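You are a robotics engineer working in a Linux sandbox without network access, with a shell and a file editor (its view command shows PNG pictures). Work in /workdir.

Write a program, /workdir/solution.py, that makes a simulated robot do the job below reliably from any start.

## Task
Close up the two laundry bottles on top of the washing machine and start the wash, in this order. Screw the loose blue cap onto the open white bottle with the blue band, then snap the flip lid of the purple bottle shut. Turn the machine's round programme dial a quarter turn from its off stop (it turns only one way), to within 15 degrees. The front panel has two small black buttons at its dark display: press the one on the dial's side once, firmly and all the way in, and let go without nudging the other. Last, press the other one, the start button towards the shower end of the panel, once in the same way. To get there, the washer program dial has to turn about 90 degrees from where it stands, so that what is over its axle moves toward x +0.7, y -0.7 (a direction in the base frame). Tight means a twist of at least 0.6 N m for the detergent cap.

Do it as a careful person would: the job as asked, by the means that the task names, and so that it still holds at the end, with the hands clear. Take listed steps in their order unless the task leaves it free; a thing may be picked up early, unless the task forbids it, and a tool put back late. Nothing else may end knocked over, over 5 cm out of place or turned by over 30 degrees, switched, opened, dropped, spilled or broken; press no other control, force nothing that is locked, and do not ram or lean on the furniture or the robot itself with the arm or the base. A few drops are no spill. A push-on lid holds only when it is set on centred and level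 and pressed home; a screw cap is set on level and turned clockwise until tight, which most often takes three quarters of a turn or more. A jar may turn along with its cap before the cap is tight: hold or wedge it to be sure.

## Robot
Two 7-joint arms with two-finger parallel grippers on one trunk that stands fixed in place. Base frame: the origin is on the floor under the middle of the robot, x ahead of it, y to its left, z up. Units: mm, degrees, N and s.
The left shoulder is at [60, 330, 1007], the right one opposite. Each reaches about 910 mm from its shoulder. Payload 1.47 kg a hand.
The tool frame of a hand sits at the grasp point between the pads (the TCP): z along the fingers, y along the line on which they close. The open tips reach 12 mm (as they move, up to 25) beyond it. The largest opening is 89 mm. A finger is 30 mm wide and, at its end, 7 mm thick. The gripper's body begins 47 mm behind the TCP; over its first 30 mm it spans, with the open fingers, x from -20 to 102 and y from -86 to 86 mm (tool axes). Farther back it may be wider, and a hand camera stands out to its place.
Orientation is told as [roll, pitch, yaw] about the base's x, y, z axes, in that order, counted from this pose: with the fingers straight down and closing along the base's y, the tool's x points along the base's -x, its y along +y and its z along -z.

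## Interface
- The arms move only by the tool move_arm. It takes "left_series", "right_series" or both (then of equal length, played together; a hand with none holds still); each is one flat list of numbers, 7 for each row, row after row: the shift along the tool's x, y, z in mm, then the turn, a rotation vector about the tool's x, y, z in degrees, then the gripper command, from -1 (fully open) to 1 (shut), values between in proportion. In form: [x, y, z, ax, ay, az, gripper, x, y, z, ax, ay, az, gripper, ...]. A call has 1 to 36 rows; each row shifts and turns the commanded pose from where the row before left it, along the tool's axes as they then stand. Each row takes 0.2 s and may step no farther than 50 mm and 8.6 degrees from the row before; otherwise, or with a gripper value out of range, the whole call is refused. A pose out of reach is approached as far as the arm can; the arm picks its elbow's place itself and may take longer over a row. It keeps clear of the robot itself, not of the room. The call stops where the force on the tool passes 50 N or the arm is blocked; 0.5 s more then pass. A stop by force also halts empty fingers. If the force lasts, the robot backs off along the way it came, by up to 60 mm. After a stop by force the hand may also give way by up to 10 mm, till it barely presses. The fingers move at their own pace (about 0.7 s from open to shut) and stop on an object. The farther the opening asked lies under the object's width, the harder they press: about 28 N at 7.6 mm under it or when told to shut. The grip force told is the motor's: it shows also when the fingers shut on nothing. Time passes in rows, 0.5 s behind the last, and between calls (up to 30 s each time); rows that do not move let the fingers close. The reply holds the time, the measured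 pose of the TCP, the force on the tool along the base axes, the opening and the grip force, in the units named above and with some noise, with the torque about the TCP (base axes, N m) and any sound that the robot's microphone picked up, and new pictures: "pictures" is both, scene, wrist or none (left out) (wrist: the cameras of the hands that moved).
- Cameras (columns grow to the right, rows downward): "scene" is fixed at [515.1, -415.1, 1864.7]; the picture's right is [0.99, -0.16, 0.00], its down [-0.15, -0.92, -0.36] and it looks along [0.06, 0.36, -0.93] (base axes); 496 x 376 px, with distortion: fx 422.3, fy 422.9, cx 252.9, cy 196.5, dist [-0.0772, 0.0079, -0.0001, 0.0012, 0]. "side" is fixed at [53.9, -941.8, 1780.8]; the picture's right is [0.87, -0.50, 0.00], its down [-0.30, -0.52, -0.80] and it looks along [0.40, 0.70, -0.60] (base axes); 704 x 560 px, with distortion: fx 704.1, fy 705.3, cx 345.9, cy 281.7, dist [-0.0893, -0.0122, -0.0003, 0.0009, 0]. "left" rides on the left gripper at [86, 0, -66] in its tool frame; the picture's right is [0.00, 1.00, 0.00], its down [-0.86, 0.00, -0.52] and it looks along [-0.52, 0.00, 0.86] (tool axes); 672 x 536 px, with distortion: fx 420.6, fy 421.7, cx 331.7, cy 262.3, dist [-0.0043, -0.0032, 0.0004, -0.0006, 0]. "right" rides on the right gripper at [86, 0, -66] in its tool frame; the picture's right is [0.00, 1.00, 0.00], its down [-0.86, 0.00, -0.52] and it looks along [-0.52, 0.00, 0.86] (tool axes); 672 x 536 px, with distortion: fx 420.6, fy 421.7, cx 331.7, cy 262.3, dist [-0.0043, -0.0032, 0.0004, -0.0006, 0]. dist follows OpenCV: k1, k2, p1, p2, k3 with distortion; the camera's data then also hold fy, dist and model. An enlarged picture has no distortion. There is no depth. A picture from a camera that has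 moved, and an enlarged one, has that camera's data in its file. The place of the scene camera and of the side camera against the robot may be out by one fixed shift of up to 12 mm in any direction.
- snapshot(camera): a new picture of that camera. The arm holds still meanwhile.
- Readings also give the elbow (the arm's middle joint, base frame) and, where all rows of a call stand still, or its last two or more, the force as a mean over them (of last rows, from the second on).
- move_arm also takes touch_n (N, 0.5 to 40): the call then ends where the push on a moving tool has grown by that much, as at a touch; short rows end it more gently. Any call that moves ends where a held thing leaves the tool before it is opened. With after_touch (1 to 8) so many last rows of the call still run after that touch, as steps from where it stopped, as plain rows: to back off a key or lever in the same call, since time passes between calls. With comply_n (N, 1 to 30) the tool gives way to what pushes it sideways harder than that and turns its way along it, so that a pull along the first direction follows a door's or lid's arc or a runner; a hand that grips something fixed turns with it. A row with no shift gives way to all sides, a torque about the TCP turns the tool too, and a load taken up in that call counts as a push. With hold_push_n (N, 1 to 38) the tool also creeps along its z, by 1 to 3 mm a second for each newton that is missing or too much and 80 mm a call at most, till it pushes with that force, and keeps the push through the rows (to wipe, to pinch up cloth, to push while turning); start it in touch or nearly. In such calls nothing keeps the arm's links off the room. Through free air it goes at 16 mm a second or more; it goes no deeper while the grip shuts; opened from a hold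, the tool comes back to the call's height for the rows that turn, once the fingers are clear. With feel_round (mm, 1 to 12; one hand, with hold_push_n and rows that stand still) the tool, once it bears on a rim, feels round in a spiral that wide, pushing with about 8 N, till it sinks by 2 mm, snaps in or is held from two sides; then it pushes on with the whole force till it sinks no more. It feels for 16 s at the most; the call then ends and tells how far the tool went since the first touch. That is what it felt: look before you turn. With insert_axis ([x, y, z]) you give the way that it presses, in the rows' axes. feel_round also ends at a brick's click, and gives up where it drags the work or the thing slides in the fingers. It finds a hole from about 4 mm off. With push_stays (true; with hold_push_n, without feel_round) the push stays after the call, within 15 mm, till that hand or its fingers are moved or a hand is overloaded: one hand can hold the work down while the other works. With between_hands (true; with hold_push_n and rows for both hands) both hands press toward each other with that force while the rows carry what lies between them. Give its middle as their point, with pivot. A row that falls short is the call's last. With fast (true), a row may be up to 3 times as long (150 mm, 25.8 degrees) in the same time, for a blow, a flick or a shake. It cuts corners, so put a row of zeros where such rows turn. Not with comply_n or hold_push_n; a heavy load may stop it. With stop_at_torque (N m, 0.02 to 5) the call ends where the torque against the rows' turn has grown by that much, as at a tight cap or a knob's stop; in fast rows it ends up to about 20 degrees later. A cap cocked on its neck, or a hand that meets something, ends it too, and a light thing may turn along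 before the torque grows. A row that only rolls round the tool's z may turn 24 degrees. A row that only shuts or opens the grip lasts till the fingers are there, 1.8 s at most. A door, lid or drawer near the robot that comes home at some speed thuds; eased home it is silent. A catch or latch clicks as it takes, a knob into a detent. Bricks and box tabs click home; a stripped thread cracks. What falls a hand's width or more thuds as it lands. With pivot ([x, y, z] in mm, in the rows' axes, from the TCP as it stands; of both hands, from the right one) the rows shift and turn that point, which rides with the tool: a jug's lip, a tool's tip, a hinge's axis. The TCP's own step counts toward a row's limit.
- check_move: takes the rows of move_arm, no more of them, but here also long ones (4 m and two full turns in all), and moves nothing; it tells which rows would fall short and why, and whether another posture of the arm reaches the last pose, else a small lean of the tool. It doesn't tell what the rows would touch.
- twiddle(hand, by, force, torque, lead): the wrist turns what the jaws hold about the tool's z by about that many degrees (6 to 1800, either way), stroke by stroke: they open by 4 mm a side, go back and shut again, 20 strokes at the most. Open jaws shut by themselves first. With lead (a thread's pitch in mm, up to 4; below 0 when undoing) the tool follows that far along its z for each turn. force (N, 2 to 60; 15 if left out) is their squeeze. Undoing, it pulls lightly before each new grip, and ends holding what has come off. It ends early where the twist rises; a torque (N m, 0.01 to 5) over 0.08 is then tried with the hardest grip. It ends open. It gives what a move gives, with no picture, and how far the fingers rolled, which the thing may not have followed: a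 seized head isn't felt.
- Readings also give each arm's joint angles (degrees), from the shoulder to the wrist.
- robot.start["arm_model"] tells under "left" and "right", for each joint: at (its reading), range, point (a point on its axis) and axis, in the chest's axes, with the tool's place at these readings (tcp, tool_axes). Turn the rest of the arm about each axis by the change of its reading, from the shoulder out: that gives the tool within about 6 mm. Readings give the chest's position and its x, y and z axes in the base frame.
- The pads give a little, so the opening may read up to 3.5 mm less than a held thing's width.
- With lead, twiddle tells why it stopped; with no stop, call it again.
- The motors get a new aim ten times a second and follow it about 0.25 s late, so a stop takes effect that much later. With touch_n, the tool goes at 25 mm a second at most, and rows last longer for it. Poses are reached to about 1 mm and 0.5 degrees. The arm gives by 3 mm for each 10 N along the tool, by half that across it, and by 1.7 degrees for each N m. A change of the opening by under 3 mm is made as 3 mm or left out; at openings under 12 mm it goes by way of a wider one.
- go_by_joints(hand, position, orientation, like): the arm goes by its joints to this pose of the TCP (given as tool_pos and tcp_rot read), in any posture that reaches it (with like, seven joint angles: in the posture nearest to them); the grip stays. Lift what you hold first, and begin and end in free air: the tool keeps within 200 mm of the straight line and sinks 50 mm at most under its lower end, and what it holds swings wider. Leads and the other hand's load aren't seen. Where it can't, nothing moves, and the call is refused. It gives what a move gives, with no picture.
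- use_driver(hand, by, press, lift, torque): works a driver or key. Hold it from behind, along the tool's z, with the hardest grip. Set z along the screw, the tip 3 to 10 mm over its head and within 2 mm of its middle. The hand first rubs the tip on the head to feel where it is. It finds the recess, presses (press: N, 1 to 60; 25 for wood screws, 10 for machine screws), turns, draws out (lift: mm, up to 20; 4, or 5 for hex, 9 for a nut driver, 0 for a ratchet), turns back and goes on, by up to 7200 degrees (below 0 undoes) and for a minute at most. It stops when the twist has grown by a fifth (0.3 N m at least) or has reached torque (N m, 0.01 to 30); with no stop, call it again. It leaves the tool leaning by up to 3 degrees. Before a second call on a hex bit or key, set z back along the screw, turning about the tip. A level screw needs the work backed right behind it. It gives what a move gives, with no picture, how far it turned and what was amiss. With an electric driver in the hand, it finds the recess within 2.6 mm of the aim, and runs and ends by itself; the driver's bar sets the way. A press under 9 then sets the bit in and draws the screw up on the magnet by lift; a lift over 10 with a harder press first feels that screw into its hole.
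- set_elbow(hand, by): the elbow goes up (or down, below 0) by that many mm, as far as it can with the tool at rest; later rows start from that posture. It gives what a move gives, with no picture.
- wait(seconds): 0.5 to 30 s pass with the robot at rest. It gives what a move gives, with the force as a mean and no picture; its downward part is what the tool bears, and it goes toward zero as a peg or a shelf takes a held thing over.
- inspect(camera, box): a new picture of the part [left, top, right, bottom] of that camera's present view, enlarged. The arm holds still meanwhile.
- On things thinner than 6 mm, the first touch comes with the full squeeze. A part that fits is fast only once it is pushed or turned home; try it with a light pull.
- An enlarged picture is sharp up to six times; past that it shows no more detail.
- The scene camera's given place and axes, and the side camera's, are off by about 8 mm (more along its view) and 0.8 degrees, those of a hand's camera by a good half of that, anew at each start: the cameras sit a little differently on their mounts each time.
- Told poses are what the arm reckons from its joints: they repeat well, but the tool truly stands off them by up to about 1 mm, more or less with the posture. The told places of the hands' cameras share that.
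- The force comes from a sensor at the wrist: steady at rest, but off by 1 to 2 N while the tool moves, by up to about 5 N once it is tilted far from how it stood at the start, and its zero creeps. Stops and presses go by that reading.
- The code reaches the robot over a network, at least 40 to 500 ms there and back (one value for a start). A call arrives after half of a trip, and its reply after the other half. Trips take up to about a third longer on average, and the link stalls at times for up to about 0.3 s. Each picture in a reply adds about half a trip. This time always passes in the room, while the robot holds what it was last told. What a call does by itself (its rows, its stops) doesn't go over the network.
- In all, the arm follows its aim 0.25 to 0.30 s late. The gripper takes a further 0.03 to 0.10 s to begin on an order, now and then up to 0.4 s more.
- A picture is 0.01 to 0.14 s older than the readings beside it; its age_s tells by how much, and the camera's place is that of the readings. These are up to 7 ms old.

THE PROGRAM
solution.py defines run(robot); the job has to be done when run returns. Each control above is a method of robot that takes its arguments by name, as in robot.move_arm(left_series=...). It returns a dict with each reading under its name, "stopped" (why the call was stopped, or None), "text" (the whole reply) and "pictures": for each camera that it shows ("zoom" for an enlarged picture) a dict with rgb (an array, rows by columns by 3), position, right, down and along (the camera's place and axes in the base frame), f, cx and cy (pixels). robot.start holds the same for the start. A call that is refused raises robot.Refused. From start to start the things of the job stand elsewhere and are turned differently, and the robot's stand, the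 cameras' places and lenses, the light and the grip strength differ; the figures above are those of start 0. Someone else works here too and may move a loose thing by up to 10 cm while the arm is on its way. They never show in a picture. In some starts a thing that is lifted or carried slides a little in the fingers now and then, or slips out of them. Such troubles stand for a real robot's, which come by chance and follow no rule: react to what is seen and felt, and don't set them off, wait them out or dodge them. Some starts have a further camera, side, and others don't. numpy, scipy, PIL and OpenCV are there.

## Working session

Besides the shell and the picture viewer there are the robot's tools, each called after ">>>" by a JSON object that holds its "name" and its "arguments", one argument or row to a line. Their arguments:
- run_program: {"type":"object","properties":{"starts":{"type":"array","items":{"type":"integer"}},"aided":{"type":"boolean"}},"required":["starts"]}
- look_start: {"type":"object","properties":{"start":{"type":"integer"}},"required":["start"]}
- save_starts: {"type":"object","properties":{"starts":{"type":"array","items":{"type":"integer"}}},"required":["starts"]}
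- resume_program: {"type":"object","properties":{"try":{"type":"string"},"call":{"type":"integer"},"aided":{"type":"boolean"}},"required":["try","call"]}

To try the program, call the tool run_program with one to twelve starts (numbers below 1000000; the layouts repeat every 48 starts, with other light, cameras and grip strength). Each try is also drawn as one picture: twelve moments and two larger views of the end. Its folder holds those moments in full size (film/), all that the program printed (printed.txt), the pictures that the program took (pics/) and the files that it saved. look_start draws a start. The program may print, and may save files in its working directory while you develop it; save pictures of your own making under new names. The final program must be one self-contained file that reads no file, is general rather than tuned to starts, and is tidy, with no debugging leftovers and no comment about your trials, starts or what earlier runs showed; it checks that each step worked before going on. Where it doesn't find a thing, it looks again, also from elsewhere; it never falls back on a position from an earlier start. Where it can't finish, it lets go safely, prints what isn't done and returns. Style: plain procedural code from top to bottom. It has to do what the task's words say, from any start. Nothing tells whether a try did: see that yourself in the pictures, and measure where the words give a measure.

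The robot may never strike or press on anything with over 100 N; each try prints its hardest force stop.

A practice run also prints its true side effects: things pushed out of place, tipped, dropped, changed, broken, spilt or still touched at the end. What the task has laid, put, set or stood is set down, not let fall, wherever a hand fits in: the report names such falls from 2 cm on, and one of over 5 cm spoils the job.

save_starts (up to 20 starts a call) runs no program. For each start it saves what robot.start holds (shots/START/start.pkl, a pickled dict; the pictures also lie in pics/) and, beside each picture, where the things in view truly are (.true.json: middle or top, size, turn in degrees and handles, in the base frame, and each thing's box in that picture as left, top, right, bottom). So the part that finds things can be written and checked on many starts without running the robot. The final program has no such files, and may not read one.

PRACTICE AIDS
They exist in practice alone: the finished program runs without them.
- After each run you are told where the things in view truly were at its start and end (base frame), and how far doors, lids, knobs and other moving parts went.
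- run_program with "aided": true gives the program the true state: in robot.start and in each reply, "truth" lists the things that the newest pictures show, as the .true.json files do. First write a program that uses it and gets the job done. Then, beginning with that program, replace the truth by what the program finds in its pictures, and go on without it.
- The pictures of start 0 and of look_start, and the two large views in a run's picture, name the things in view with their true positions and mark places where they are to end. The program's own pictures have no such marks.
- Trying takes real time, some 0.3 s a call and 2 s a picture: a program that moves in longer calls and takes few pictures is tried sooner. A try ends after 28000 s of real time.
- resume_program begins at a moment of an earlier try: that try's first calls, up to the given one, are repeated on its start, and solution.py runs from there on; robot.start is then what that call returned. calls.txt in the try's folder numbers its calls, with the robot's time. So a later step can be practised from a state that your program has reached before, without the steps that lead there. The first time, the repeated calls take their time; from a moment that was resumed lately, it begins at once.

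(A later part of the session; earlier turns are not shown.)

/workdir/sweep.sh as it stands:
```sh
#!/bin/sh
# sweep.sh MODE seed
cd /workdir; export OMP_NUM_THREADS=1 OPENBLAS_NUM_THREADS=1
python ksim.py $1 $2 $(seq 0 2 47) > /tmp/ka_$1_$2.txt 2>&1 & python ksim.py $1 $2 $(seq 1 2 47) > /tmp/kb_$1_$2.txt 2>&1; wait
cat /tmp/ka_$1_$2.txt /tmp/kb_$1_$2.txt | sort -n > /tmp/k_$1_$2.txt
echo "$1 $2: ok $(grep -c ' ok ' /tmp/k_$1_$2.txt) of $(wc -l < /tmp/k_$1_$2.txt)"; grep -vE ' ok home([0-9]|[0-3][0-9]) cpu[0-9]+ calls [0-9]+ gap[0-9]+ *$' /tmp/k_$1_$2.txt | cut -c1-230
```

```bash
cd /workdir && cat p4_job.py
```

```text
# ------------------------------------------------------------------ taking hold

def move(hand, *waypoints, **options):
    if glide(hand, *waypoints, **options):
        raise Trouble("the " + hand + " hand was stopped on its way")


def plans_at(pose, hands, routes, **options):
    return choose_among(hands, pose @ np.array(routes), **options)


def approach(name, hands, **routes):
    """Bring a hand before a thing on one of the routes (given in the thing's frame), looking at it from the first
    two poses and starting over if it has been moved. Returns the hand and the route as the thing now stands."""
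    if name not in now.things:
        find_again(name)
    for _ in range(3):
        planned = now.things[name]
        plan = enter(plans_at(planned, hands, **routes))
        hand, route = plan.hand, plan.route
        for stage in (0, 1):
            if stage and glide(hand, route[1]):
                break
            seen = look(hand, name)
            route = now.things[name] @ np.linalg.inv(planned) @ plan.route
            if not seen or np.abs(route - plan.route).max() > 12:
                break
        else:
            return hand, route
        move(hand, plan.route[0])
        if not look(hand, name):
            find_again(name)
    raise Trouble("the " + name + " could not be approached")


def find_again(name):
    if name == "panel":
        return find_panel()
    return survey([name], [hand for hand in HANDS if now.holding[hand] != "bottle"])


def take(hand, name, route, widths):
    """Go in from the second pose of a route to the third and grip. Comes out again if that finds nothing to hold."""
    if not glide(hand, route[2], step=8, touch_n=6):
        set_opening(hand, 0)
        if widths[0] < opening(hand) < widths[1]:
            now.holding[hand] = name
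            return
    set_opening(hand, min(widths[1] + 20, FULL_OPENING))
    move(hand, route[1], route[0])
    raise Trouble("the " + name + " could not be gripped")


def release(hand, width, distance):
    set_opening(hand, width)
    now.holding[hand] = None
    move(hand, backed(tool(hand), distance))
    set_opening(hand, FULL_OPENING)


def pinch(height, heading, dip):
    """The tool pose that grips a cap or neck, with the fingers' lowest corners just above its lower rim."""
    ahead = 12 * np.cos(np.radians(dip)) - 15 * np.sin(np.radians(dip))
    return turn(Z, -heading) @ aimed((0, ahead, height + 4), 0, dip) @ shift((15, 0, -tip_reach(2 * CAP_RADIUS)))


def way_in(pose, far=110, near=45):
    return [backed(pose, far), backed(pose, near), pose]


def free_spots(radius, goal):
    """Places on the washer's top with room for a thing of that radius, the nearest to a goal first."""
    grid = np.stack(np.meshgrid(np.arange(-230, 231, 35), np.arange(70, 290, 35), TOP), -1).reshape(-1, 3)
    return [spot for spot in grid[np.argsort(apart(grid, goal))] if room(spot) > radius]


def room(points):
    """How far each point on the washer's top is from the shelves and from all things but the white bottle."""
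    boxes = [box for name, *box in FURNITURE + loose_things() if name in ("cap", "purple", "jar", "shelves")]
    return np.min([box_distance(points, low, high) - rounding for low, high, rounding in boxes], 0)


# ------------------------------------------------------------------ moving the white bottle

def holding_routes():
    grips = [(heading, dip) for heading in range(-40, 141, 12) for dip in (0, 6)]
    return dict(routes=[way_in(aimed((80 - dip) * Z, heading, dip), 120, 70) for heading, dip in grips],
                costs=[0.3 * dip for _, dip in grips], width=FULL_OPENING, ignore=("bottle",))


def screwing_routes():
    grips = [pinch(CAP_SEAT, heading, 90) for heading in range(0, 360, 15)]
    return dict(routes=[way_in(grip, 90) + [grip @ turn(Z, STROKE)] for grip in grips], width=CAP_OPENING,
                touch=("bottle",))


def carrying_routes(way):
    """The bottle is carried by its neck, but by its body while the cap lies loose on the neck."""
    grips = [(heading, dip) for heading in range(-30, 151, 12) for dip in (0, 15, 30, 50, 70)]
    by_neck = dict(routes=[way_in(pinch(CAP_SEAT - 5, *grip), 100) for grip in grips],
                   costs=[0.1 * abs(dip - 30) for _, dip in grips], width=64, ignore=("bottle",))
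    ways = holding_routes() if now.cap_height == CAP_SEAT else by_neck
    for route in ways["routes"]:
        end = shift(way) @ route[2]
        route += [raised(route[2], 8), raised(end, 8), end, backed(end, 70)]
    return ways


def find_work_spot():
    """The place nearest to the white bottle where one hand can screw while the other holds; and that hand."""
    standing_at = now.things["bottle"]
    place = standing_at[:3, 3]
    try:
        for spot, reach, least in [(place, 640, 10)] + [(spot, 615, 14) for spot in free_spots(90, place)]:
            pose = now.things["bottle"] = shift(spot)
            for capper in sorted(HANDS, key=lambda hand: apart(shoulder(hand), spot)):
                if (apart(shoulder(capper), spot) < reach and apart(shoulder(other_hand(capper)), spot) < reach + 210
                        and plans_at(pose, [capper], least=least, **screwing_routes())
                        and plans_at(pose, [other_hand(capper)], least=least, **holding_routes())):
                    return spot, capper
    finally:
        now.things["bottle"] = standing_at
    raise Trouble("there is no place where both hands reach the white bottle")


def next_leg(goal):
    """The routes that take the white bottle in a straight line to a goal, or else as near to it as can be."""
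    pose, place = now.things["bottle"], now.things["bottle"][:3, 3]
    gaps = [plan.gap for plan in plans_at(pose, HANDS, least=1, **carrying_routes(np.zeros(3)))]
    for spot in [goal, *ring(goal, 15, count=8), *ring(goal, 28, count=8), *free_spots(BOTTLE_RADIUS + 20, goal)]:
        if (gaps and apart(spot, goal) < apart(place, goal) - 5 and room(spot) > BOTTLE_RADIUS + 15
                and room(line(place, spot, 30)).min() > min(BOTTLE_RADIUS + 12, room(place) - 2)):
            plans = plans_at(pose, HANDS, least=min(0.7 * max(gaps), 10), **carrying_routes(spot - place))
            routes = [np.linalg.inv(pose) @ plan.route for plan in plans if plan.reserve > 15]
            if routes:
                return dict(routes=routes[:4], least=1, **plans[0].shape)
    raise Trouble("the white bottle can't be carried")


def carry_bottle(goal):
    """Stand the white bottle at a goal, or nearer to it. Leaves it alone if it has been moved meanwhile."""
    place, leg = now.things["bottle"][:3, 3], next_leg(goal)
    hand, route = approach("bottle", HANDS, **leg)
    if apart(now.things["bottle"][:3, 3], place) > 20:
        return move(hand, route[0])
    set_opening(hand, leg["width"])
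    take(hand, "bottle", route, (60, 85) if now.cap_height == CAP_SEAT else (30, 47))
    if now.bottle_home is None:
        now.bottle_home = now.things["bottle"][:3, 3]
    glide(hand, route[3], route[4], step=12)
    glide(hand, raised(tool(hand), route[5][2, 3] - tool(hand)[2, 3] - 1), step=2, touch_n=6)
    now.things["bottle"] = shift(np.r_[tool(hand)[:2, 3] - route[2][:2, 3], 0]) @ now.things["bottle"]
    release(hand, leg["width"], 70)
    return look(hand, "bottle") or find_again("bottle")


def bring_bottle_in_reach():
    """Returns the hand that is to screw."""
    for _ in range(5):
        spot, capper = find_work_spot()
        if apart(spot, now.things["bottle"][:3, 3]) < 1:
            return capper
        carry_bottle(spot)
    raise Trouble("the white bottle could not be brought within reach")


def put_bottle_back():
    for _ in range(5):
        if now.bottle_home is None or apart(now.bottle_home, now.things["bottle"][:3, 3]) < 38:
            return
        carry_bottle(now.bottle_home)
    raise Trouble("the white bottle is not back in its place")


# ------------------------------------------------------------------ the white bottle's cap

def cap_in_hand(hand, guess):
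    """The held cap's pose in the tool frame as the latest view shows it, and the picture's rows that it spans."""
    view = SimpleNamespace(**{**vars(now.view), "depth": np.full(now.view.depth.shape, np.inf)})
    pose, _ = align(view, tool(hand) @ guess, cap_outline, (4, 0.5, 4, 0, 4, 0), 8)
    rows = project(view, pose, drum(CAP_RADIUS, 0, CAP_HEIGHT))[:, 1]
    return np.linalg.inv(tool(hand)) @ pose, np.array([rows.min(), rows.max()])


def cap_routes():
    """Ways to pinch the cap across its diameter, with the hand on the side of one of its ends."""
    if now.cap_lying:
        grips = [(heading, dip, roll) for heading in (0, 180) for dip, roll in ((35, 0), (20, 0), (55, 180))]
    else:
        grips = [(heading, dip, 0) for heading in range(0, 360, 20) for dip in (90, 75, 60, 45, 30)]
    lie = on_side() if now.cap_lying else np.eye(4)
    poses = [turn(Z, heading) @ lie @ pinch(0, 90, dip) @ turn(Z, roll) for heading, dip, roll in grips]
    return dict(routes=[way_in(pose) + [raised(pose, 60)] for pose in poses],
                costs=[0.5 * (90 - dip) for _, dip, _ in grips], least=3, width=CAP_OPENING, touch=("cap", "washer"))


def take_cap(hand, route, middle, axis):
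    """Grip the cap, whose axis points to the hand's side, and note its pose in the tool frame."""
    set_opening(hand, CAP_OPENING)
    take(hand, "cap", route, (38, 47))
    cap, across = shift(middle - CAP_HEIGHT / 2 * axis), route[2][:3, 1]
    cap[:3, :3] = np.c_[np.cross(across, axis), across, axis]
    now.in_hand = np.linalg.inv(tool(hand)) @ cap
    now.in_hand[1, 3] = 0
    now.things.pop("cap", None)


def hand_over(giver):
    """Pass the cap before the chest to the other hand, which takes it by its far end. Returns that hand."""
    taker = other_hand(giver)
    park(taker)
    places = [to_washer() @ aimed((ahead, 0, height), 0 if giver == "left" else 180, dip)
              for ahead in (350, 430) for height in (1200, 1280) for dip in (-15, 15)]
    enter(choose(giver, [[place @ turn(Z, roll) @ np.linalg.inv(now.in_hand)]
                         for place in places for roll in range(0, 360, 45)], least=25))
    cap = tool(giver) @ now.in_hand @ turn(Y, 180, CAP_HEIGHT / 2 * Z)
    route = enter(choose(taker, [way_in(cap @ pinch(0, heading, 35)) for heading in (0, 180)],
                         width=CAP_OPENING)).route
    move(taker, route[1])
    take_cap(taker, route, placed(cap, CAP_HEIGHT / 2 * Z), cap[:3, 2])
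    release(giver, CAP_OPENING, 90)
    return taker


def put_cap_down(hand):
    """Stand the held cap on a free spot that is near to both arms."""
    near = (shoulder("left") + shoulder("right")) / 2
    spots = [spot for spot in free_spots(60, near) if apart(spot, now.things["bottle"][:3, 3]) > 120][:12]
    poses = [shift(spot) @ turn(Z, angle) @ np.linalg.inv(now.in_hand) for spot in spots for angle in range(0, 360, 20)]
    plan = enter(choose(hand, [[raised(pose, 70), raised(pose, 40), pose, backed(pose, 90)] for pose in poses],
                        [0.05 * apart(pose[:3, 3], near) for pose in poses], width=CAP_OPENING, touch=("washer",)))
    glide(hand, raised(plan.route[2], -6), step=4, touch_n=3)
    now.things["cap"], now.cap_lying = shift((plan.route[2] @ now.in_hand)[:3, 3]), False
    release(hand, CAP_OPENING, 90)


def pick_cap(capper):
    """Lift the cap with the capper, and return how it looks in that hand.
    One that lies on its side, upside down or out of the capper's reach is first stood upright nearby."""
    for _ in range(4):
        if "cap" not in now.things:
            find_again("cap")
        lying, routes = now.cap_lying, cap_routes()
        hand = capper if plans_at(now.things["cap"], [capper], **routes) else other_hand(capper)
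        _, route = approach("cap", [hand], **routes)
        if now.cap_lying != lying:
            move(hand, route[0])
            continue
        foot = now.things["cap"]
        axis = -np.sign(route[2][:3, 2] @ foot[:3, 0]) * foot[:3, 0] if lying else Z
        take_cap(hand, route, foot[:3, 3] + (CAP_RADIUS if lying else CAP_HEIGHT / 2) * Z, axis)
        wrong_end = now.cap_fell and is_hollow(now.view, tool(hand) @ now.in_hand)
        now.view = snapshot(hand)
        first_seen = cap_in_hand(hand, now.in_hand)
        move(hand, route[3], step=15)
        if hand == capper and not lying and not wrong_end:
            return first_seen
        put_cap_down(hand_over(hand) if wrong_end else hand)
    raise Trouble("the cap could not be picked up the right way round")


def bring_cap_over_neck(hand):
    """Fetch the cap, and return the tool pose that holds it just above the neck, allowing for any slide."""
    (first_pose, first_rows), as_taken = pick_cap(hand), now.in_hand
    for _ in range(3):
        planned = now.in_hand
        poses = [turn(Z, angle) @ raised(np.linalg.inv(planned), MOUTH_HEIGHT) for angle in range(0, 360, 15)]
        routes = [[backed(pose, far), backed(pose, far - 15), raised(pose, 10), raised(pose, -15)]
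                  for far in (105, 70) for pose in poses]
        _, route = approach("bottle", [hand], routes=routes, costs=np.repeat([0, 15], len(poses)), touch=("bottle",))
        pose, rows = cap_in_hand(hand, planned @ np.linalg.inv(as_taken) @ first_pose)
        now.in_hand = pose @ np.linalg.inv(first_pose) @ as_taken if np.abs(rows - first_rows).max() > 4 else as_taken
        if planned[:3, 2] @ now.in_hand[:3, 2] > np.cos(np.radians(4)):
            break
    return route[2] @ planned @ np.linalg.inv(now.in_hand)


def rim_contact(hand):
    """Bear down a little on a cap that has landed on the neck's rim. Returns the side on which it bears."""
    slack_force, slack_torque = force(hand), torque(hand)
    glide(hand, raised(tool(hand), -3), step=1)
    lever = tool(hand)[:3, :3] @ now.in_hand[:3, 3] / 1000
    return unit(np.cross(Z, torque(hand) - slack_torque - np.cross(lever, force(hand) - slack_force)) + 1e-6 * X)


def set_cap_on():
    """Set the cap on the bottle's neck; where it lands on the rim, feel for the middle."""
    hand = bring_bottle_in_reach()
    above = bring_cap_over_neck(hand)
    for _ in range(10):
        move(hand, above, step=15)
        if not glide(hand, raised(above, -31), step=2, touch_n=3):
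            break
        if (tool(hand) @ now.in_hand)[2, 3] < TOP + (CAP_SEAT + MOUTH_HEIGHT) / 2:
            now.cap_height, now.turned = CAP_SEAT, 0.0
            return release(hand, CAP_OPENING, 90)
        above[:2, 3] = tool(hand)[:2, 3] + 1.3 * rim_contact(hand)[:2]
        move(hand, raised(tool(hand), 20), step=10)
    move(hand, raised(tool(hand), 20), backed(above, 80))
    raise Trouble("the cap does not go onto the neck")


def screw_cap():
    """One hand holds the bottle; the other turns the cap, stroke by stroke, till it is tight.
    A cap that resists early may only be cocked, and is tried again with a fresh grip."""
    if now.cap_height is None:
        set_cap_on()
    capper = bring_bottle_in_reach()
    holder = other_hand(capper)
    take(holder, "bottle", approach("bottle", [holder], **holding_routes())[1], (60, 85))
    _, route = approach("bottle", [capper], least=2, **screwing_routes())
    set_opening(capper, CAP_OPENING)
    stops = 0
    for _ in range(10):
        grip = raised(route[2], -PITCH * min(now.turned / 360, 1))
        move(capper, grip, step=10, angle=8)
        slack = torque(capper)[2]
        now.holding[capper] = "bottle"
        set_opening(capper, 0)
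        if opening(capper) < 2 * CAP_RADIUS - 4:
            now.cap_height, now.cap_fell = None, True
            raise Trouble("the cap is not on the neck")
        stopped = play(capper, [(0, 0, PITCH * 3 / 360, 0, 0, 3)] * (STROKE // 3), stop_at_torque=0.85)
        resists = "torque" in (stopped or "") or torque(capper)[2] - slack > TIGHT
        stops = stops + 1 if resists else 0
        now.turned += Rotation.from_matrix(grip[:3, :3].T @ tool(capper)[:3, :3]).as_rotvec(degrees=True)[2]
        set_opening(capper, CAP_OPENING)
        tight = stops >= (1 if now.turned > 240 else 3)
        if tight:
            break
    release(capper, CAP_OPENING, 90)
    now.cap_height = CAP_SEAT - PITCH
    look(capper, "bottle")
    release(holder, FULL_OPENING, 110)
    if not tight:
        raise Trouble("the cap does not come tight")


# ------------------------------------------------------------------ the purple bottle's lid

def lid_route(heading, dip):
    """Shut fingers come in behind the open lid, sweep it over and stop just above its front."""
    corner = placed(aimed((0, 0, 0), heading, dip), (-15, 7 * np.sign(heading), tip_reach(0)))
    points = [placed(lid_pose(angle), HINGE + (past * np.sign(heading), -lever, 8))
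              for angle, lever, past in ((150, 40, 6), (110, 32, 6), (90, 32, 6), (70, 32, 6), (50, 33, 6), (30, 37, 4),
                                         (15, 44, 1))]
    poses = [aimed(point - corner, heading, dip) for point in points]
    return [backed(poses[0], 90), backed(poses[0], 60), *poses, raised(poses[-1], -12), raised(poses[-1], 30),
            backed(raised(poses[-1], 30), 90)]


def shut_lid():
    if now.lid_angle == 0:
        return
    ways = [(heading, dip) for heading in (50, 65, 80, 95, 110, 125, -55, -75, -95) for dip in (6, 12, 20, 30, 40)]
    hand, route = approach("purple", HANDS, routes=[lid_route(*way) for way in ways], width=0, touch=("purple",),
                           costs=[0.15 * abs(abs(heading) - 90) + 0.15 * abs(dip - 25) for heading, dip in ways])
    set_opening(hand, 0)
    clicks, push = now.clicks, 0
    if not glide(hand, *route[2:-3], step=5, touch_n=6) and glide(hand, raised(route[-3], -6), step=2, touch_n=4):
        for push in (20, 28, 34, 38):
            play(hand, np.zeros((12, 6)), hold_push_n=push, insert_axis=(tool(hand)[:3, :3].T @ -Z).tolist())
            if now.clicks > clicks:
                now.lid_angle = 0
                break
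    move(hand, raised(tool(hand), 20 + 1.2 * push), step=10)
    move(hand, backed(tool(hand), 90))
    set_opening(hand, FULL_OPENING)
    if now.lid_angle:
        now.lid_angle = open_lid_angle(snapshot(hand))
        raise Trouble("the lid does not snap shut")
    if not look(hand, "purple"):
        find_again("purple")


# ------------------------------------------------------------------ the panel

def pointer_angle():
    """Where the dial's red mark points in the latest view, clockwise from straight up."""
    angles = np.radians(np.arange(0, 360, 2))
    spokes = np.c_[np.sin(angles), 0 * angles, np.cos(angles)]
    points = DIAL + DIAL_SECTIONS[0][0] * Y + np.arange(10, 21)[:, None, None] * spokes
    red = np.nan_to_num(lookup(now.view, "red", placed(from_camera(now.view, now.things["panel"]), points))).mean(0)
    if red.max() < 0.1:
        raise Trouble("the dial's mark is not to be seen")
    middle = np.clip(red - 0.5 * red.max(), 0, None) @ spokes
    return np.degrees(np.arctan2(middle[0], middle[2]))


def turn_dial():
    """Turn the dial till its mark stands a quarter turn clockwise of where it first stood."""
    routes, costs = [], []
    for dip in (0, 15, 30):
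        for roll in range(-135, 46, 15):
            grip = turn(Y, roll, DIAL) @ backed(aimed(DIAL, 0, dip), 15)
            turns = [turn(Y, angle, DIAL) @ grip for angle in (30, 60, 90)]
            routes.append(way_in(grip, 80, 40) + turns + [backed(turns[-1], 70)])
            costs.append(0.15 * dip)
    hand, route = approach("panel", HANDS, routes=routes, costs=costs, least=2, width=66, touch=("dial",))
    if now.off_stop is None:
        now.off_stop = pointer_angle()
    by, dial = now.off_stop + 90 - pointer_angle(), placed(now.things["panel"], DIAL)
    if abs(by) < 8:
        return move(hand, route[0])
    set_opening(hand, 66)
    take(hand, "dial", route, (46, 56))
    glide(hand, *(turn(now.things["panel"][:3, 1], angle, dial) @ route[2] for angle in np.linspace(0, by, 19)[1:]))
    release(hand, 66, 70)
    if not look(hand, "panel") or abs(now.off_stop + 90 - pointer_angle()) > 8:
        raise Trouble("the dial does not stand at a quarter turn")


def digits():
    """How bright the display is, place by place, in the latest view."""
    points = np.stack(np.meshgrid(np.arange(135, 246, 2), 0, np.arange(778, 816, 2)), -1).reshape(-1, 3)
    return -lookup(now.view, "dark", placed(from_camera(now.view, now.things["panel"]), points))


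def press_button(name):
    """Press with one edge of the shut fingers' ends, which lies parallel to the panel. The press has counted
    if the button clicked or the display changed; it is then never repeated."""
    if name in now.pressed:
        return
    ways = [(roll, tilt) for roll in range(-60, 61, 20) for tilt in (18, 28, 38, 48)]
    poses = [shift(BUTTONS[name]) @ turn(Y, roll) @ aimed((0, 0, 0), 0, tilt) @ shift((-15, 0, -tip_reach(0)))
             for roll, tilt in ways]
    routes = [[backed(pose, 110), backed(pose, 70), shift(-10 * Y) @ pose, pose] for pose in poses]
    hand, route = approach("panel", HANDS, routes=routes, width=0, touch=("washer",),
                           costs=[0.1 * abs(roll) + 0.3 * tilt for roll, tilt in ways])
    set_opening(hand, 0)
    look(hand, "panel")
    before = digits()
    move(hand, route[2], step=15)
    normal = now.things["panel"][:3, 1]
    inward, slack = np.r_[tool(hand)[:3, :3].T @ normal, 0, 0, 0], force(hand)
    depth, push, firm, clicks = 0, 0, 36, now.clicks
    while push < firm and depth < 50:
        stopped = play(hand, [1.5 * inward] * (2 if depth else 6))
        depth, push = depth + (3 if depth else 9), (slack - force(hand)) @ normal
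        if now.clicks > clicks and name not in now.pressed:
            firm = np.clip(push + 12, 18, firm)
            now.pressed.add(name)
        if stopped:
            break
    play(hand, [-depth / 4 * inward] * 4)
    move(hand, route[1])
    if look(hand, "panel") and np.mean(np.abs(digits() - before) > 0.4) > 0.12:
        now.pressed.add(name)
    move(hand, route[0])
    set_opening(hand, FULL_OPENING)
    if name not in now.pressed:
        del now.things["panel"]
        raise Trouble("the " + name + " button did not answer")


# ------------------------------------------------------------------ the job

def let_go():
    """Open both hands. A held cap is first put back on the washer's top; from anything else the hand draws back."""
    for hand in sorted(HANDS, key=lambda hand: -tool(hand)[2, 3]):
        if now.holding[hand] == "cap":
            put_cap_down(hand)
        if now.holding[hand]:
            release(hand, FULL_OPENING, 90 * (opening(hand) > 30))
        set_opening(hand, FULL_OPENING)


def attempt(step):
    """Try a step up to nine times, now and then after a fresh look at everything on the washer.
    Each step takes up the work where it stands. Returns whether it is done."""
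    for failures in range(9):
        try:
            if failures in (2, 5):
                survey(set(now.things) - {"panel"})
            step()
            return True
        except (Trouble, now.robot.Refused) as trouble:
            print("Trouble:", trouble)
        try:
            let_go()
        except (Trouble, now.robot.Refused) as trouble:
            print("Trouble in letting go:", trouble)
    return False


def run(robot):
    begin(robot)
    steps = [("find the washer and the things on it", find_everything), ("screw the cap on", screw_cap),
             ("shut the flip lid", shut_lid), ("put the white bottle back", put_bottle_back),
             ("turn the dial", turn_dial), ("press the temperature button", lambda: press_button("temperature")),
             ("press the start button", lambda: press_button("start"))]
    undone = []
    for number, (task, step) in enumerate(steps):
        if not attempt(step):
            undone.append(task)
            if step is not put_bottle_back:
                undone += [later for later, _ in steps[number + 1:]]
                break
    print("Not done: " + "; ".join(undone) if undone else "All done.")
```

```bash
cd /workdir && cat p2_vision.py p3_things.py
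```

```text
# ------------------------------------------------------------------ cameras

def view_of(picture, hand=None):
    """A picture with its camera (pose in the base frame), its colour channels and the depth of the arms in it."""
    pose = shift(picture["position"])
    pose[:3, :3] = Rotation.from_matrix(np.c_[picture["right"], picture["down"], picture["along"]]).as_matrix()
    view = SimpleNamespace(pose=pose @ now.mounts.get(hand, np.eye(4)), dist=picture.get("dist", np.zeros(5)),
                           focal=np.array([picture["f"], picture.get("fy", picture["f"])]),
                           centre=np.array([picture["cx"], picture["cy"]]))
    rgb = cv2.GaussianBlur(picture["rgb"].astype(np.float32), (0, 0), 0.7)
    grey = rgb.mean(2)
    white = np.median(rgb[grey >= np.percentile(grey, 65)], axis=0)
    red, green, blue = np.moveaxis(rgb * (white.mean() / white), 2, 0)
    level = rgb.max(2) + 25
    view.channels = {"dark": -np.sqrt(grey / 128), "red": (red - np.maximum(green, blue)) / level,
                     "blue": np.clip(np.minimum(blue - red, 2.5 * (green - red)) / level, 0, 0.4) * 2,
                     "purple": np.clip(np.minimum(red - green, (blue - green) / 1.5) / level, 0, 0.2) * 4}
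    view.depth = np.full(grey.shape, 1e5, np.float32)
    spheres = [body_spheres(each, joints(each)[None], opening(each)) for each in HANDS]
    seen = placed(np.linalg.inv(view.pose) @ now.washer, np.concatenate([each[0][0] for each in spheres]))
    for centre, radius in sorted(zip(seen, np.concatenate([each[1] for each in spheres])), key=lambda s: -s[0][2]):
        if centre[2] > 2 * radius:
            pixel = tuple(int(value) for value in pixels_of(view, centre))
            cv2.circle(view.depth, pixel, int(view.focal[0] * radius / centre[2]), float(centre[2] - radius), -1)
    return view


def pixels_of(view, seen):
    """Pixels of points that are given in the camera's own axes."""
    k1, k2, p1, p2, k3 = view.dist
    x, y = (np.clip(seen[..., axis] / np.maximum(seen[..., 2], 1.0), -1.3, 1.3) for axis in (0, 1))
    square = x * x + y * y
    swell = 1 + square * (k1 + square * (k2 + square * k3)) + 2 * p1 * y + 2 * p2 * x
    return np.stack([x * swell + p2 * square, y * swell + p1 * square], -1) * view.focal + view.centre


def from_camera(view, pose):
    return np.linalg.inv(view.pose) @ now.washer @ pose


def project(view, pose, points):
    return pixels_of(view, placed(from_camera(view, pose), points))


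def eye(view, pose):
    """The camera's place in the frame of a thing."""
    return np.linalg.inv(from_camera(view, pose))[:3, 3]


def lookup(view, channel, seen):
    """The channel's values at points in the camera's axes; not a number where they are hidden or out of view."""
    column, row = np.moveaxis(np.rint(pixels_of(view, seen)).astype(int), -1, 0)
    height, width = view.depth.shape
    inside = (column >= 3) & (column < width - 3) & (row >= 3) & (row < height - 3) & (seen[..., 2] > 20)
    column, row = column * inside, row * inside
    return np.where(inside & (view.depth[row, column] > seen[..., 2]), view.channels[channel][row, column], np.nan)


# ------------------------------------------------------------------ fitting models to pictures

def standing(places, height):
    """Upright poses from rows of x, y and turn."""
    poses = np.tile(shift((0, 0, height)), (len(places), 1, 1))
    poses[:, :2, 3] = places[:, :2]
    poses[:, :3, :3] = Rotation.from_euler("z", places[:, 2], degrees=True).as_matrix()
    return poses


def contrast(views, poses, probes):
    """How well a model fits at each pose. Each probe is a channel, points that are high in it,
    as many points that are low in it, a weight, and the side from which it shows (or None)."""
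    total = np.zeros(len(poses))
    for view in views:
        frames = from_camera(view, poses).astype(np.float32)
        eyes = -np.einsum("nji,nj->ni", frames[:, :3, :3], frames[:, :3, 3])
        for channel, high, low, weight, side in probes:
            seen = np.float32([high, low])[:, None] @ frames[:, :3, :3].transpose(0, 2, 1) + frames[:, None, :3, 3]
            steps = np.tanh(4 * np.subtract(*lookup(view, channel, seen)))
            if side is not None:
                steps *= ((eyes[:, None] - high) * side).sum(-1) > 40
            total += weight * np.nan_to_num(steps).mean(1)
    return total


def search(views, places, height, probes, spread, count=3):
    """The few best, distinct upright poses for a model near the given places (x, y, turn)."""
    def scores_at(some):
        return np.concatenate([contrast(views, standing(part, height), probes)
                               for part in np.array_split(some, 1 + len(some) // 4000)])

    scores = scores_at(places)
    best = np.argsort(-scores)[:80]
    places, scores = places[best], scores[best]
    for scale in (0.6, 0.5, 0.35, 0.25, 0.15):
        tried = places + scale * np.array(spread) * now.random.normal(size=(12, *places.shape))
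        tried[0] = places
        scores = scores_at(tried.reshape(-1, 3)).reshape(12, -1)
        places, scores = tried[scores.argmax(0), np.arange(len(places))], scores.max(0)
    found = []
    for pose in standing(places[np.argsort(-scores)], height):
        if all(np.abs(placed(pose, 30 * X) - placed(other, 30 * X)).max() > 15 for other in found):
            found.append(pose)
    return found[:count]


def line(first, last, count):
    return np.linspace(first, last, count)


def edge_along(view, pose, channel, points, inward):
    """An edge along a run of points, with the channel high on the side towards which inward leads."""
    pixels = project(view, pose, points)
    along = np.gradient(pixels, axis=0)
    normals = along[:, ::-1] * (1, -1) / (np.linalg.norm(along, axis=1, keepdims=True) + 1e-9)
    normals *= np.sign(((pixels - project(view, pose, points + inward)) * normals).sum(1, keepdims=True))
    return channel, points, normals


def silhouette(view, pose, channel, solid, behind=(), count=60):
    """The edge round a convex solid, with the channel high inside, but for the parts that overlap other solids."""
    pixels = project(view, pose, solid)
    hull = cv2.convexHull(pixels.astype(np.float32), returnPoints=False)[:, 0]
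    hull = np.r_[hull, hull[0]]
    length = np.r_[0, np.cumsum(np.linalg.norm(np.diff(pixels[hull], axis=0), axis=1))]
    points = np.stack([np.interp(np.linspace(0, length[-1], count, endpoint=False), length, column)
                       for column in solid[hull].T], 1)
    _, points, normals = edge_along(view, pose, channel, points, 0.05 * (solid.mean(0) - points))
    free = np.ones(count, bool)
    for other in behind:
        border = cv2.convexHull(project(view, pose, other).astype(np.float32))
        free &= [cv2.pointPolygonTest(border, tuple(pixel), True) < -3 for pixel in project(view, pose, points)]
    return channel, points[free], normals[free]


def find_edges(view, pose, channel, points, normals, reach):
    """Look across an edge, up to reach pixels each way, for the steepest fall of the channel.
    Returns the points in view, their normals, the edge's pixels and whether it is distinct there."""
    visible = ~np.isnan(lookup(view, channel, placed(from_camera(view, pose), points)))
    points, normals, offsets = points[visible], normals[visible], np.arange(-reach - 1, reach + 1.1, 0.25)
    across = project(view, pose, points)[:, None] + offsets[:, None] * normals[:, None]
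    values = map_coordinates(view.channels[channel], [across[..., 1], across[..., 0]], order=1, mode="nearest")
    fall, offsets = values[:, :-8] - values[:, 8:], offsets[4:-4]
    peak = (fall * np.exp(-0.7 * (offsets / reach) ** 2)).argmax(1)
    height = fall[np.arange(len(peak)), peak]
    weights = np.clip(fall - 0.6 * height[:, None], 0, None) * (np.abs(offsets - offsets[peak, None]) <= 2) + 1e-9
    offset = (weights * offsets).sum(1) / weights.sum(1)
    return points, normals, project(view, pose, points) + offset[:, None] * normals, height > 0.035


def align(view, pose, outline, doubt, reach, least_seen=0.3):
    """Move a model till its outline lies on the edges in a view. doubt tells how far off it may be in each of its
    three shifts and three turns, reach how far (mm) to look. Returns the pose and the share of the outline
    in view that was met; at least the part least_seen of the outline counts as in view."""
    def moved(values):
        change = shift(values[:3] * doubt[:3])
        change[:3, :3] = Rotation.from_rotvec(values[3:6] * doubt[3:], degrees=True).as_matrix()
        return pose @ change

    def misses(values):
        return ((project(view, moved(values), points) - pixels) * normals).sum(1) + 0.3 * values[6]

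    values = np.zeros(7)
    for part in (1, 0.6, 0.3, 0.15, 0):
        guess = moved(values)
        edges, camera = outline(view, guess), eye(view, guess)
        distance = np.median(np.concatenate([[300], *(np.linalg.norm(edge[1] - camera, axis=1) for edge in edges)]))
        found = [find_edges(view, guess, *edge, np.clip(part * reach * view.focal[0] / distance, 2.5, 50))
                 for edge in edges]
        points, normals, pixels, distinct = (np.concatenate(column) for column in zip(*found))
        values = least_squares(lambda v: np.r_[np.arctan(misses(v)[distinct] / (1 + 4 * part)), v], values, ftol=1e-4).x
    met = distinct & (np.abs(misses(values)) < 1.6)
    return moved(values), met.sum() / max(len(met), least_seen * sum(len(edge[1]) for edge in edges), 20)


# ------------------------------------------------------------------ the hands' cameras and the washer

def calibrate(hand, picture):
    """Find how a hand's camera really sits on its mount, from its open fingers wherever they had a bright ground."""
    now.brightest[hand] = np.maximum(now.brightest.get(hand, 0), picture["rgb"].mean(2, np.float32))
    view = view_of(picture)
    view.pose, view.depth = now.washer, np.full(view.depth.shape, np.inf)
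    view.channels = {"dark": -cv2.GaussianBlur(now.brightest[hand], (0, 0), 0.3) / 400}
    runs = [(line(first, last, count) * (1, side, 1), (5, 47 * side, -5))
            for side in (1, -1) for first, last, count in FINGER_EDGES]
    runs = [(placed(np.linalg.inv(MOUNT), run), placed(np.linalg.inv(MOUNT), middle)) for run, middle in runs]

    def outline(_, pose):
        return [edge_along(view, pose, "dark", run, 0.05 * (middle - run)) for run, middle in runs]

    probes = [("dark", points - np.c_[normals, np.zeros(len(points))] * 1.5,
               points + np.c_[normals, np.zeros(len(points))] * 1.5, len(points), None)
              for _, points, normals in outline(view, np.eye(4))]
    guesses = np.array([shift(each) for each in np.mgrid[-18:19:2, -18:19:2, -30:31:3].reshape(3, -1).T])
    rough = guesses[contrast([view], guesses, probes).argmax()]
    pose, met = align(view, rough, outline, (2.2, 2.2, 5, 0.28, 0.28, 0.28), 3)
    if met > now.mount_fit[hand]:
        now.mounts[hand], now.mount_fit[hand] = np.linalg.inv(pose), met


def snapshot(hand):
    picture = call("snapshot", camera=hand)["pictures"][hand]
    if now.mount_fit[hand] < 0.97 and opening(hand) > FULL_OPENING - 0.6:
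        calibrate(hand, picture)
    return view_of(picture, hand)


def display_sides(count):
    (left, right), (low, high) = DISPLAY
    return [(line((left, 0, low + 4), (left, 0, high - 4), count // 2), X),
            (line((right, 0, low + 4), (right, 0, high - 4), count // 2), -X),
            (line((left + 4, 0, low), (right - 4, 0, low), count), Z),
            (line((left + 4, 0, high), (right - 4, 0, high), count), -Z)]


def top_sides(count):
    left, right = TOP_SIDES
    return [(line((left, 20, TOP), (left, TOP_DEPTH - 30, TOP), count), X),
            (line((right, 20, TOP), (right, TOP_DEPTH - 30, TOP), count), -X),
            (line((left + 20, 0, TOP), (right - 20, 0, TOP), 2 * count), Y)]


def washer_probes(gap):
    """The top is brighter than what lies round it; the display and the door's ring are darker."""
    spokes = ring(np.zeros(3), 1, X, Z, 10)
    return [("dark", np.concatenate([run - gap * inward for run, inward in top_sides(4)]),
             np.concatenate([run + gap * inward for run, inward in top_sides(4)]), 1.5, None),
            ("dark", np.concatenate([run + gap * inward for run, inward in display_sides(4)]),
             np.concatenate([run - min(gap, 12) * inward for run, inward in display_sides(4)]), 0.7, -Y),
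            ("dark", (0, -38, 495) + 200 * spokes, (0, -45, 495) + 165 * spokes, 0.5, -Y)]


def display_outline(view, pose):
    return [edge_along(view, pose, "dark", run, inward) for run, inward in display_sides(20)]


def panel_outline(view, pose):
    """The display, and the far half of the dial's rim; its near half mirrors the room."""
    dial = np.concatenate([ring(DIAL + depth * Y, radius, X, Z) for depth, radius in DIAL_SECTIONS])
    channel, points, normals = silhouette(view, pose, "dark", dial, count=80)
    far = (points - DIAL) @ unit((eye(view, pose) - DIAL) * (1, 0, 1)) < 0
    return [(channel, points[far], normals[far]), *display_outline(view, pose)]


def washer_outline(view, pose):
    sides = [edge_along(view, pose, "dark", run, -inward) for run, inward in top_sides(20)[:2]]
    return sides + (display_outline(view, pose) if eye(view, pose)[1] < -100 else [])


def find_washer(views):
    """Returns the washer's pose in the present frame and how well it fits."""
    x, y, facing = np.mgrid[200:1000:40, -800:801:40, 0:360:8].reshape(3, -1)
    in_front = y * np.cos(np.radians(facing)) - x * np.sin(np.radians(facing)) > 100
    places = np.c_[x, y, facing][in_front & (np.hypot(x, y) < 1000)].astype(float)
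    rough = search(views, places, 0, washer_probes(25), (40, 40, 8), 12)
    places = np.array([(pose[0, 3], pose[1, 3], np.degrees(np.arctan2(pose[1, 0], pose[0, 0]))) for pose in rough])
    pose = search(views, np.repeat(places, 6, 0), 0, washer_probes(9), (14, 14, 2.5), 1)[0]
    return pose, contrast(views, pose[None], washer_probes(9))[0]


# ------------------------------------------------------------------ the things on the washer

def drum(radius, low, high):
    return np.r_[ring(low * Z, radius), ring(high * Z, radius)]


def cap_outline(view, pose):
    return [silhouette(view, pose, "blue", drum(CAP_RADIUS, 0.5, CAP_HEIGHT - 0.5))]


def on_side():
    """The cap's own frame over its foot when it lies on its side."""
    return shift(CAP_RADIUS * Z) @ turn(Y, 90) @ shift(-CAP_HEIGHT / 2 * Z)


def lying_cap_outline(view, pose):
    return [silhouette(view, pose, "blue", placed(on_side(), drum(CAP_RADIUS, 0.5, CAP_HEIGHT - 0.5)))]


def is_hollow(view, cap):
    """Whether the cap's end that faces the view is its open one: a bright rim round a dark inside."""
    rings = np.array([ring(CAP_HEIGHT * Z, CAP_RADIUS - inset) for inset in (0.4, 1, 1.6, 4)])
    *rim, inside = -lookup(view, "dark", placed(from_camera(view, cap), rings))
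    return np.nanmedian(inside / np.max(rim, 0)) < 0.65


def mouth_outline(view, pose):
    rim, way = ring(MOUTH_HEIGHT * Z, MOUTH_RADIUS), unit(eye(view, pose) - MOUTH_HEIGHT * Z)
    return [silhouette(view, pose, "dark", rim, count=40)] if way[2] > 0.2 else []


def label_outline(view, pose):
    """The lower edge and the sides of the white bottle's blue band, and the upper edge of its blue stripe."""
    camera = eye(view, pose)
    half = np.arccos(BOTTLE_RADIUS / max(np.hypot(*camera[:2]), 50))
    angles = np.arctan2(camera[1], camera[0]) + half * np.linspace(-1, 1, 20)
    arc = BOTTLE_RADIUS * np.c_[np.cos(angles), np.sin(angles), 0 * angles]
    slant = (np.hypot(*camera[:2]) - BOTTLE_RADIUS) / np.linalg.norm(camera - BAND[0] * Z)
    edges = [edge_along(view, pose, "blue", arc[2:-2] + BAND[0] * Z, Z)] if slant > 0.2 else []
    if unit(camera - STRIPE * Z)[2] < 0.85:
        edges += [edge_along(view, pose, "blue", line(end + BAND[0] * Z, end + BAND[1] * Z, 6), -unit(end))
                  for end in arc[[0, -1]]] + [edge_along(view, pose, "blue", arc[2:-2] + STRIPE * Z, -Z)]
    return edges


def bottle_outline(view, pose):
    if now.cap_height is None:
        return label_outline(view, pose) + mouth_outline(view, pose)
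    return label_outline(view, pose) + [silhouette(view, pose, "blue", drum(CAP_RADIUS, 0.5, CAP_HEIGHT - 0.5)
                                                   + now.cap_height * Z)]


def lid_pose(angle):
    return turn(X, -angle, HINGE)


def purple_solids(angle):
    """Body, collar and lid of the purple bottle, with the lid open by an angle."""
    spokes = ring(np.zeros(3), 1)
    return [np.concatenate([spokes * (wide, deep, 0) + height * Z for height, wide, deep in PURPLE_SECTIONS]),
            drum(COLLAR_RADIUS, *COLLAR), placed(lid_pose(angle), drum(COLLAR_RADIUS, *LID))]


def purple_outline(view, pose, angle=None):
    body, collar, lid = purple_solids(now.lid_angle if angle is None else angle)
    channel, points, normals = silhouette(view, pose, "purple", body, [collar, lid], 50)
    above_label = points[:, 2] > PURPLE_SECTIONS[0][0] + 2
    return [(channel, points[above_label], normals[above_label]),
            silhouette(view, pose, "purple", collar, [body, lid], 50),
            silhouette(view, pose, "purple", lid, [body, collar], 50)]


def open_lid_angle(view):
    """How far the purple bottle's lid stands open."""
    fits = {angle: align(view, now.things["purple"], partial(purple_outline, angle=angle), (1, 1, 1, 0, 0, 1), 3)[1]
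            for angle in range(5, 151, 5)}
    return max(fits, key=fits.get)


def cap_probes(height):
    return [("blue", ring((height + CAP_HEIGHT) * Z, 13, count=10), ring((height + 14) * Z, 36, count=10), 1, None)]


def lying_cap_probes():
    middle, spokes = CAP_HEIGHT / 2 * Z, ring(np.zeros(3), 1, count=8)
    inside = np.concatenate([middle + 15 * spokes + side * 6 * Z for side in (-1, 0, 1)])
    outside = np.concatenate([middle + 18 * spokes - 24 * Z, middle + 32 * spokes, middle + 18 * spokes + 24 * Z])
    return [("blue", placed(on_side(), inside), placed(on_side(), outside), 1, None)]


def bottle_probes():
    spokes = ring(np.zeros(3), 1, count=12)
    band = [("blue", BOTTLE_RADIUS * spokes + 28 * Z, BOTTLE_RADIUS * spokes + height * Z, 1.5, spokes)
            for height in (6, 62)]
    if now.cap_height is not None:
        return band + cap_probes(now.cap_height)
    return band + [("dark", 8 * spokes + MOUTH_HEIGHT * Z, 27 * spokes + MOUTH_HEIGHT * Z, 0.7, Z)]


def purple_probes():
    body, collar, lid = purple_solids(now.lid_angle)
    middle = 175 * Z
    return [("purple", middle + 0.7 * (body[48::12] - middle), middle + 1.5 * (body[48::12] - middle), 1, None),
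            ("purple", lid.mean(0) + 0.5 * (lid[::12] - lid.mean(0)), lid.mean(0) + 1.9 * (lid[::12] - lid.mean(0)),
             0.6, None)]


def locate(view, last, outline, probes, turns=(0,)):
    """A model's pose on the washer's top, and how well it fits. It is sought where it last was, then all over."""
    turning = len(turns) > 1
    doubt = (10, 10, 1, 0, 0, 5 * turning)
    if last is not None:
        pose, met = align(view, last, outline, doubt, 10)
        if met > 0.7:
            return pose, met
    places = np.stack(np.meshgrid(np.arange(*TOP_SIDES, 12), np.arange(10, TOP_DEPTH, 12), turns), -1).reshape(-1, 3)
    fits = [align(view, rough, outline, doubt, 10, 0.9)
            for rough in search([view], places, TOP, probes, (12, 12, 30 * turning))]
    fits = [(pose, met) for pose, met in fits if abs(pose[0, 3]) < TOP_SIDES[1] and 0 < pose[1, 3] < TOP_DEPTH + 20]
    return max(fits, key=lambda fit: fit[1], default=(None, 0))


def sight(name, view):
    """The pose of a thing as the view shows it, or None. A cap that has fallen may lie on its side."""
    last = now.things.get(name)
    if name == "panel":
        pose, met = align(view, last, panel_outline, (2, 0.4, 2, 0, 0, 0.1), 6)
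        return pose if met > 0.6 else None
    models = {"cap": (cap_outline, cap_probes(0)), "bottle": (bottle_outline, bottle_probes()),
              "purple": (purple_outline, purple_probes(), range(0, 360, 30))}
    pose, met = locate(view, last, *models[name])
    if name == "cap" and now.cap_fell:
        lying_pose, lying_met = locate(view, last, lying_cap_outline, lying_cap_probes(), range(0, 180, 30))
        if max(met, lying_met - 0.12) > 0.6:
            now.cap_lying = lying_met > met + 0.12
            pose, met = (lying_pose, lying_met) if now.cap_lying else (pose, met)
    return raised(pose, TOP - pose[2, 3]) if met > 0.6 else None


def look(hand, name):
    """Look with a hand's camera and note the pose of the named thing, and of any other that has been moved.
    Returns whether the named one was seen."""
    now.view = snapshot(hand)
    seen = {each: sight(each, now.view) for each in {*now.things} - {"panel"} | {name}}
    for each, pose in seen.items():
        if pose is not None and (each == name or apart(pose[:3, 3], now.things[each][:3, 3]) > 15):
            now.things[each] = pose
    return seen[name] is not None


def viewpoint(target, heading, dip, distance):
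    """The tool pose from which a hand's camera has the target just above the fingers."""
    return aimed(target, heading, dip) @ shift((0.45 * (distance + 66) - 86, 0, -distance))


def viewpoints(hands):
    """Take a hand from one place to the next that overlooks the washer, and give the view from each."""
    for headings, dip, distance in (((10, 25), 21, 480), ((55, 70), 25, 430), ((20, 50, 80), 50, 350),
                                    ((-25, -10), 25, 430), ((85, 100), 15, 400)):
        routes = [[viewpoint((20, 120, TOP + 110), heading, dip + more, distance - less)]
                  for heading in headings for more in (0, 8) for less in (0, 60)]
        try:
            yield snapshot(enter(choose_among(hands, routes, least=25)).hand)
        except Trouble:
            continue


def survey(names, hands=HANDS):
    """Find the named things anew. One that is not found stays an obstacle where it was last seen."""
    now.sought = set(names)
    try:
        for view in viewpoints(hands):
            for name in sorted(now.sought):
                pose = sight(name, view)
                if pose is not None:
                    now.things[name] = pose
                    now.sought.remove(name)
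            if not now.sought:
                return
        raise Trouble("not found: " + ", ".join(sorted(now.sought)))
    finally:
        now.sought = set()


def find_everything():
    now.washer = find_washer([view_of(picture, camera) for camera, picture in now.robot.start["pictures"].items()])[0]
    for view in viewpoints(HANDS):
        rough = search([view], now.random.normal(0, (20, 20, 2), (400, 3)), 0, washer_probes(9), (14, 14, 2.5), 1)[0]
        pose, met = align(view, rough, washer_outline, (15, 15, 0, 0, 0, 2), 15, 0.6)
        if met > 0.55:
            now.washer = now.washer @ pose
            seen = {name: sight(name, view) for name in ("bottle", "cap", "purple")}
            now.things = {name: pose for name, pose in seen.items() if pose is not None}
            if len(now.things) < len(seen):
                survey([name for name in seen if name not in now.things])
            return
    raise Trouble("not found: washer")


def find_panel():
    """Look at the panel from close by, and set the washer's frame by it."""
    for target, dips in (((150, 0, 783), (0, 10)), ((110, 0, 783), (20, 30))):
        ways = [(heading, dip, distance) for heading in range(0, 51, 10) for dip in dips for distance in (170, 220)]
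        plan = enter(choose_among(HANDS, [[viewpoint(target, *way)] for way in ways],
                                  [0.3 * heading + 0.05 * distance for heading, _, distance in ways], least=15))
        pose, met = align(snapshot(plan.hand), np.eye(4), panel_outline, (8, 8, 2, 0, 0, 0.7), 16, 0.7)
        if met > 0.7:
            now.washer = now.washer @ pose
            now.things = {name: np.linalg.inv(pose) @ each for name, each in now.things.items()} | {"panel": np.eye(4)}
            return
    raise Trouble("not found: panel")
```

```bash
cd /workdir && ./sweep.sh j 0
```

```text
j 0: ok 47 of 48
8 ok home14 cpu30 calls 250 gap-59 ['carry_bottle'] [(-58.9, 'trunk3', 49, 3)] {('carry_bottle', 'release'), ('carry_bottle',)} 
47 Not done: screw the cap on; shut t home211 cpu24 calls 40 gap27  {"the white bottle can'": 9}
```

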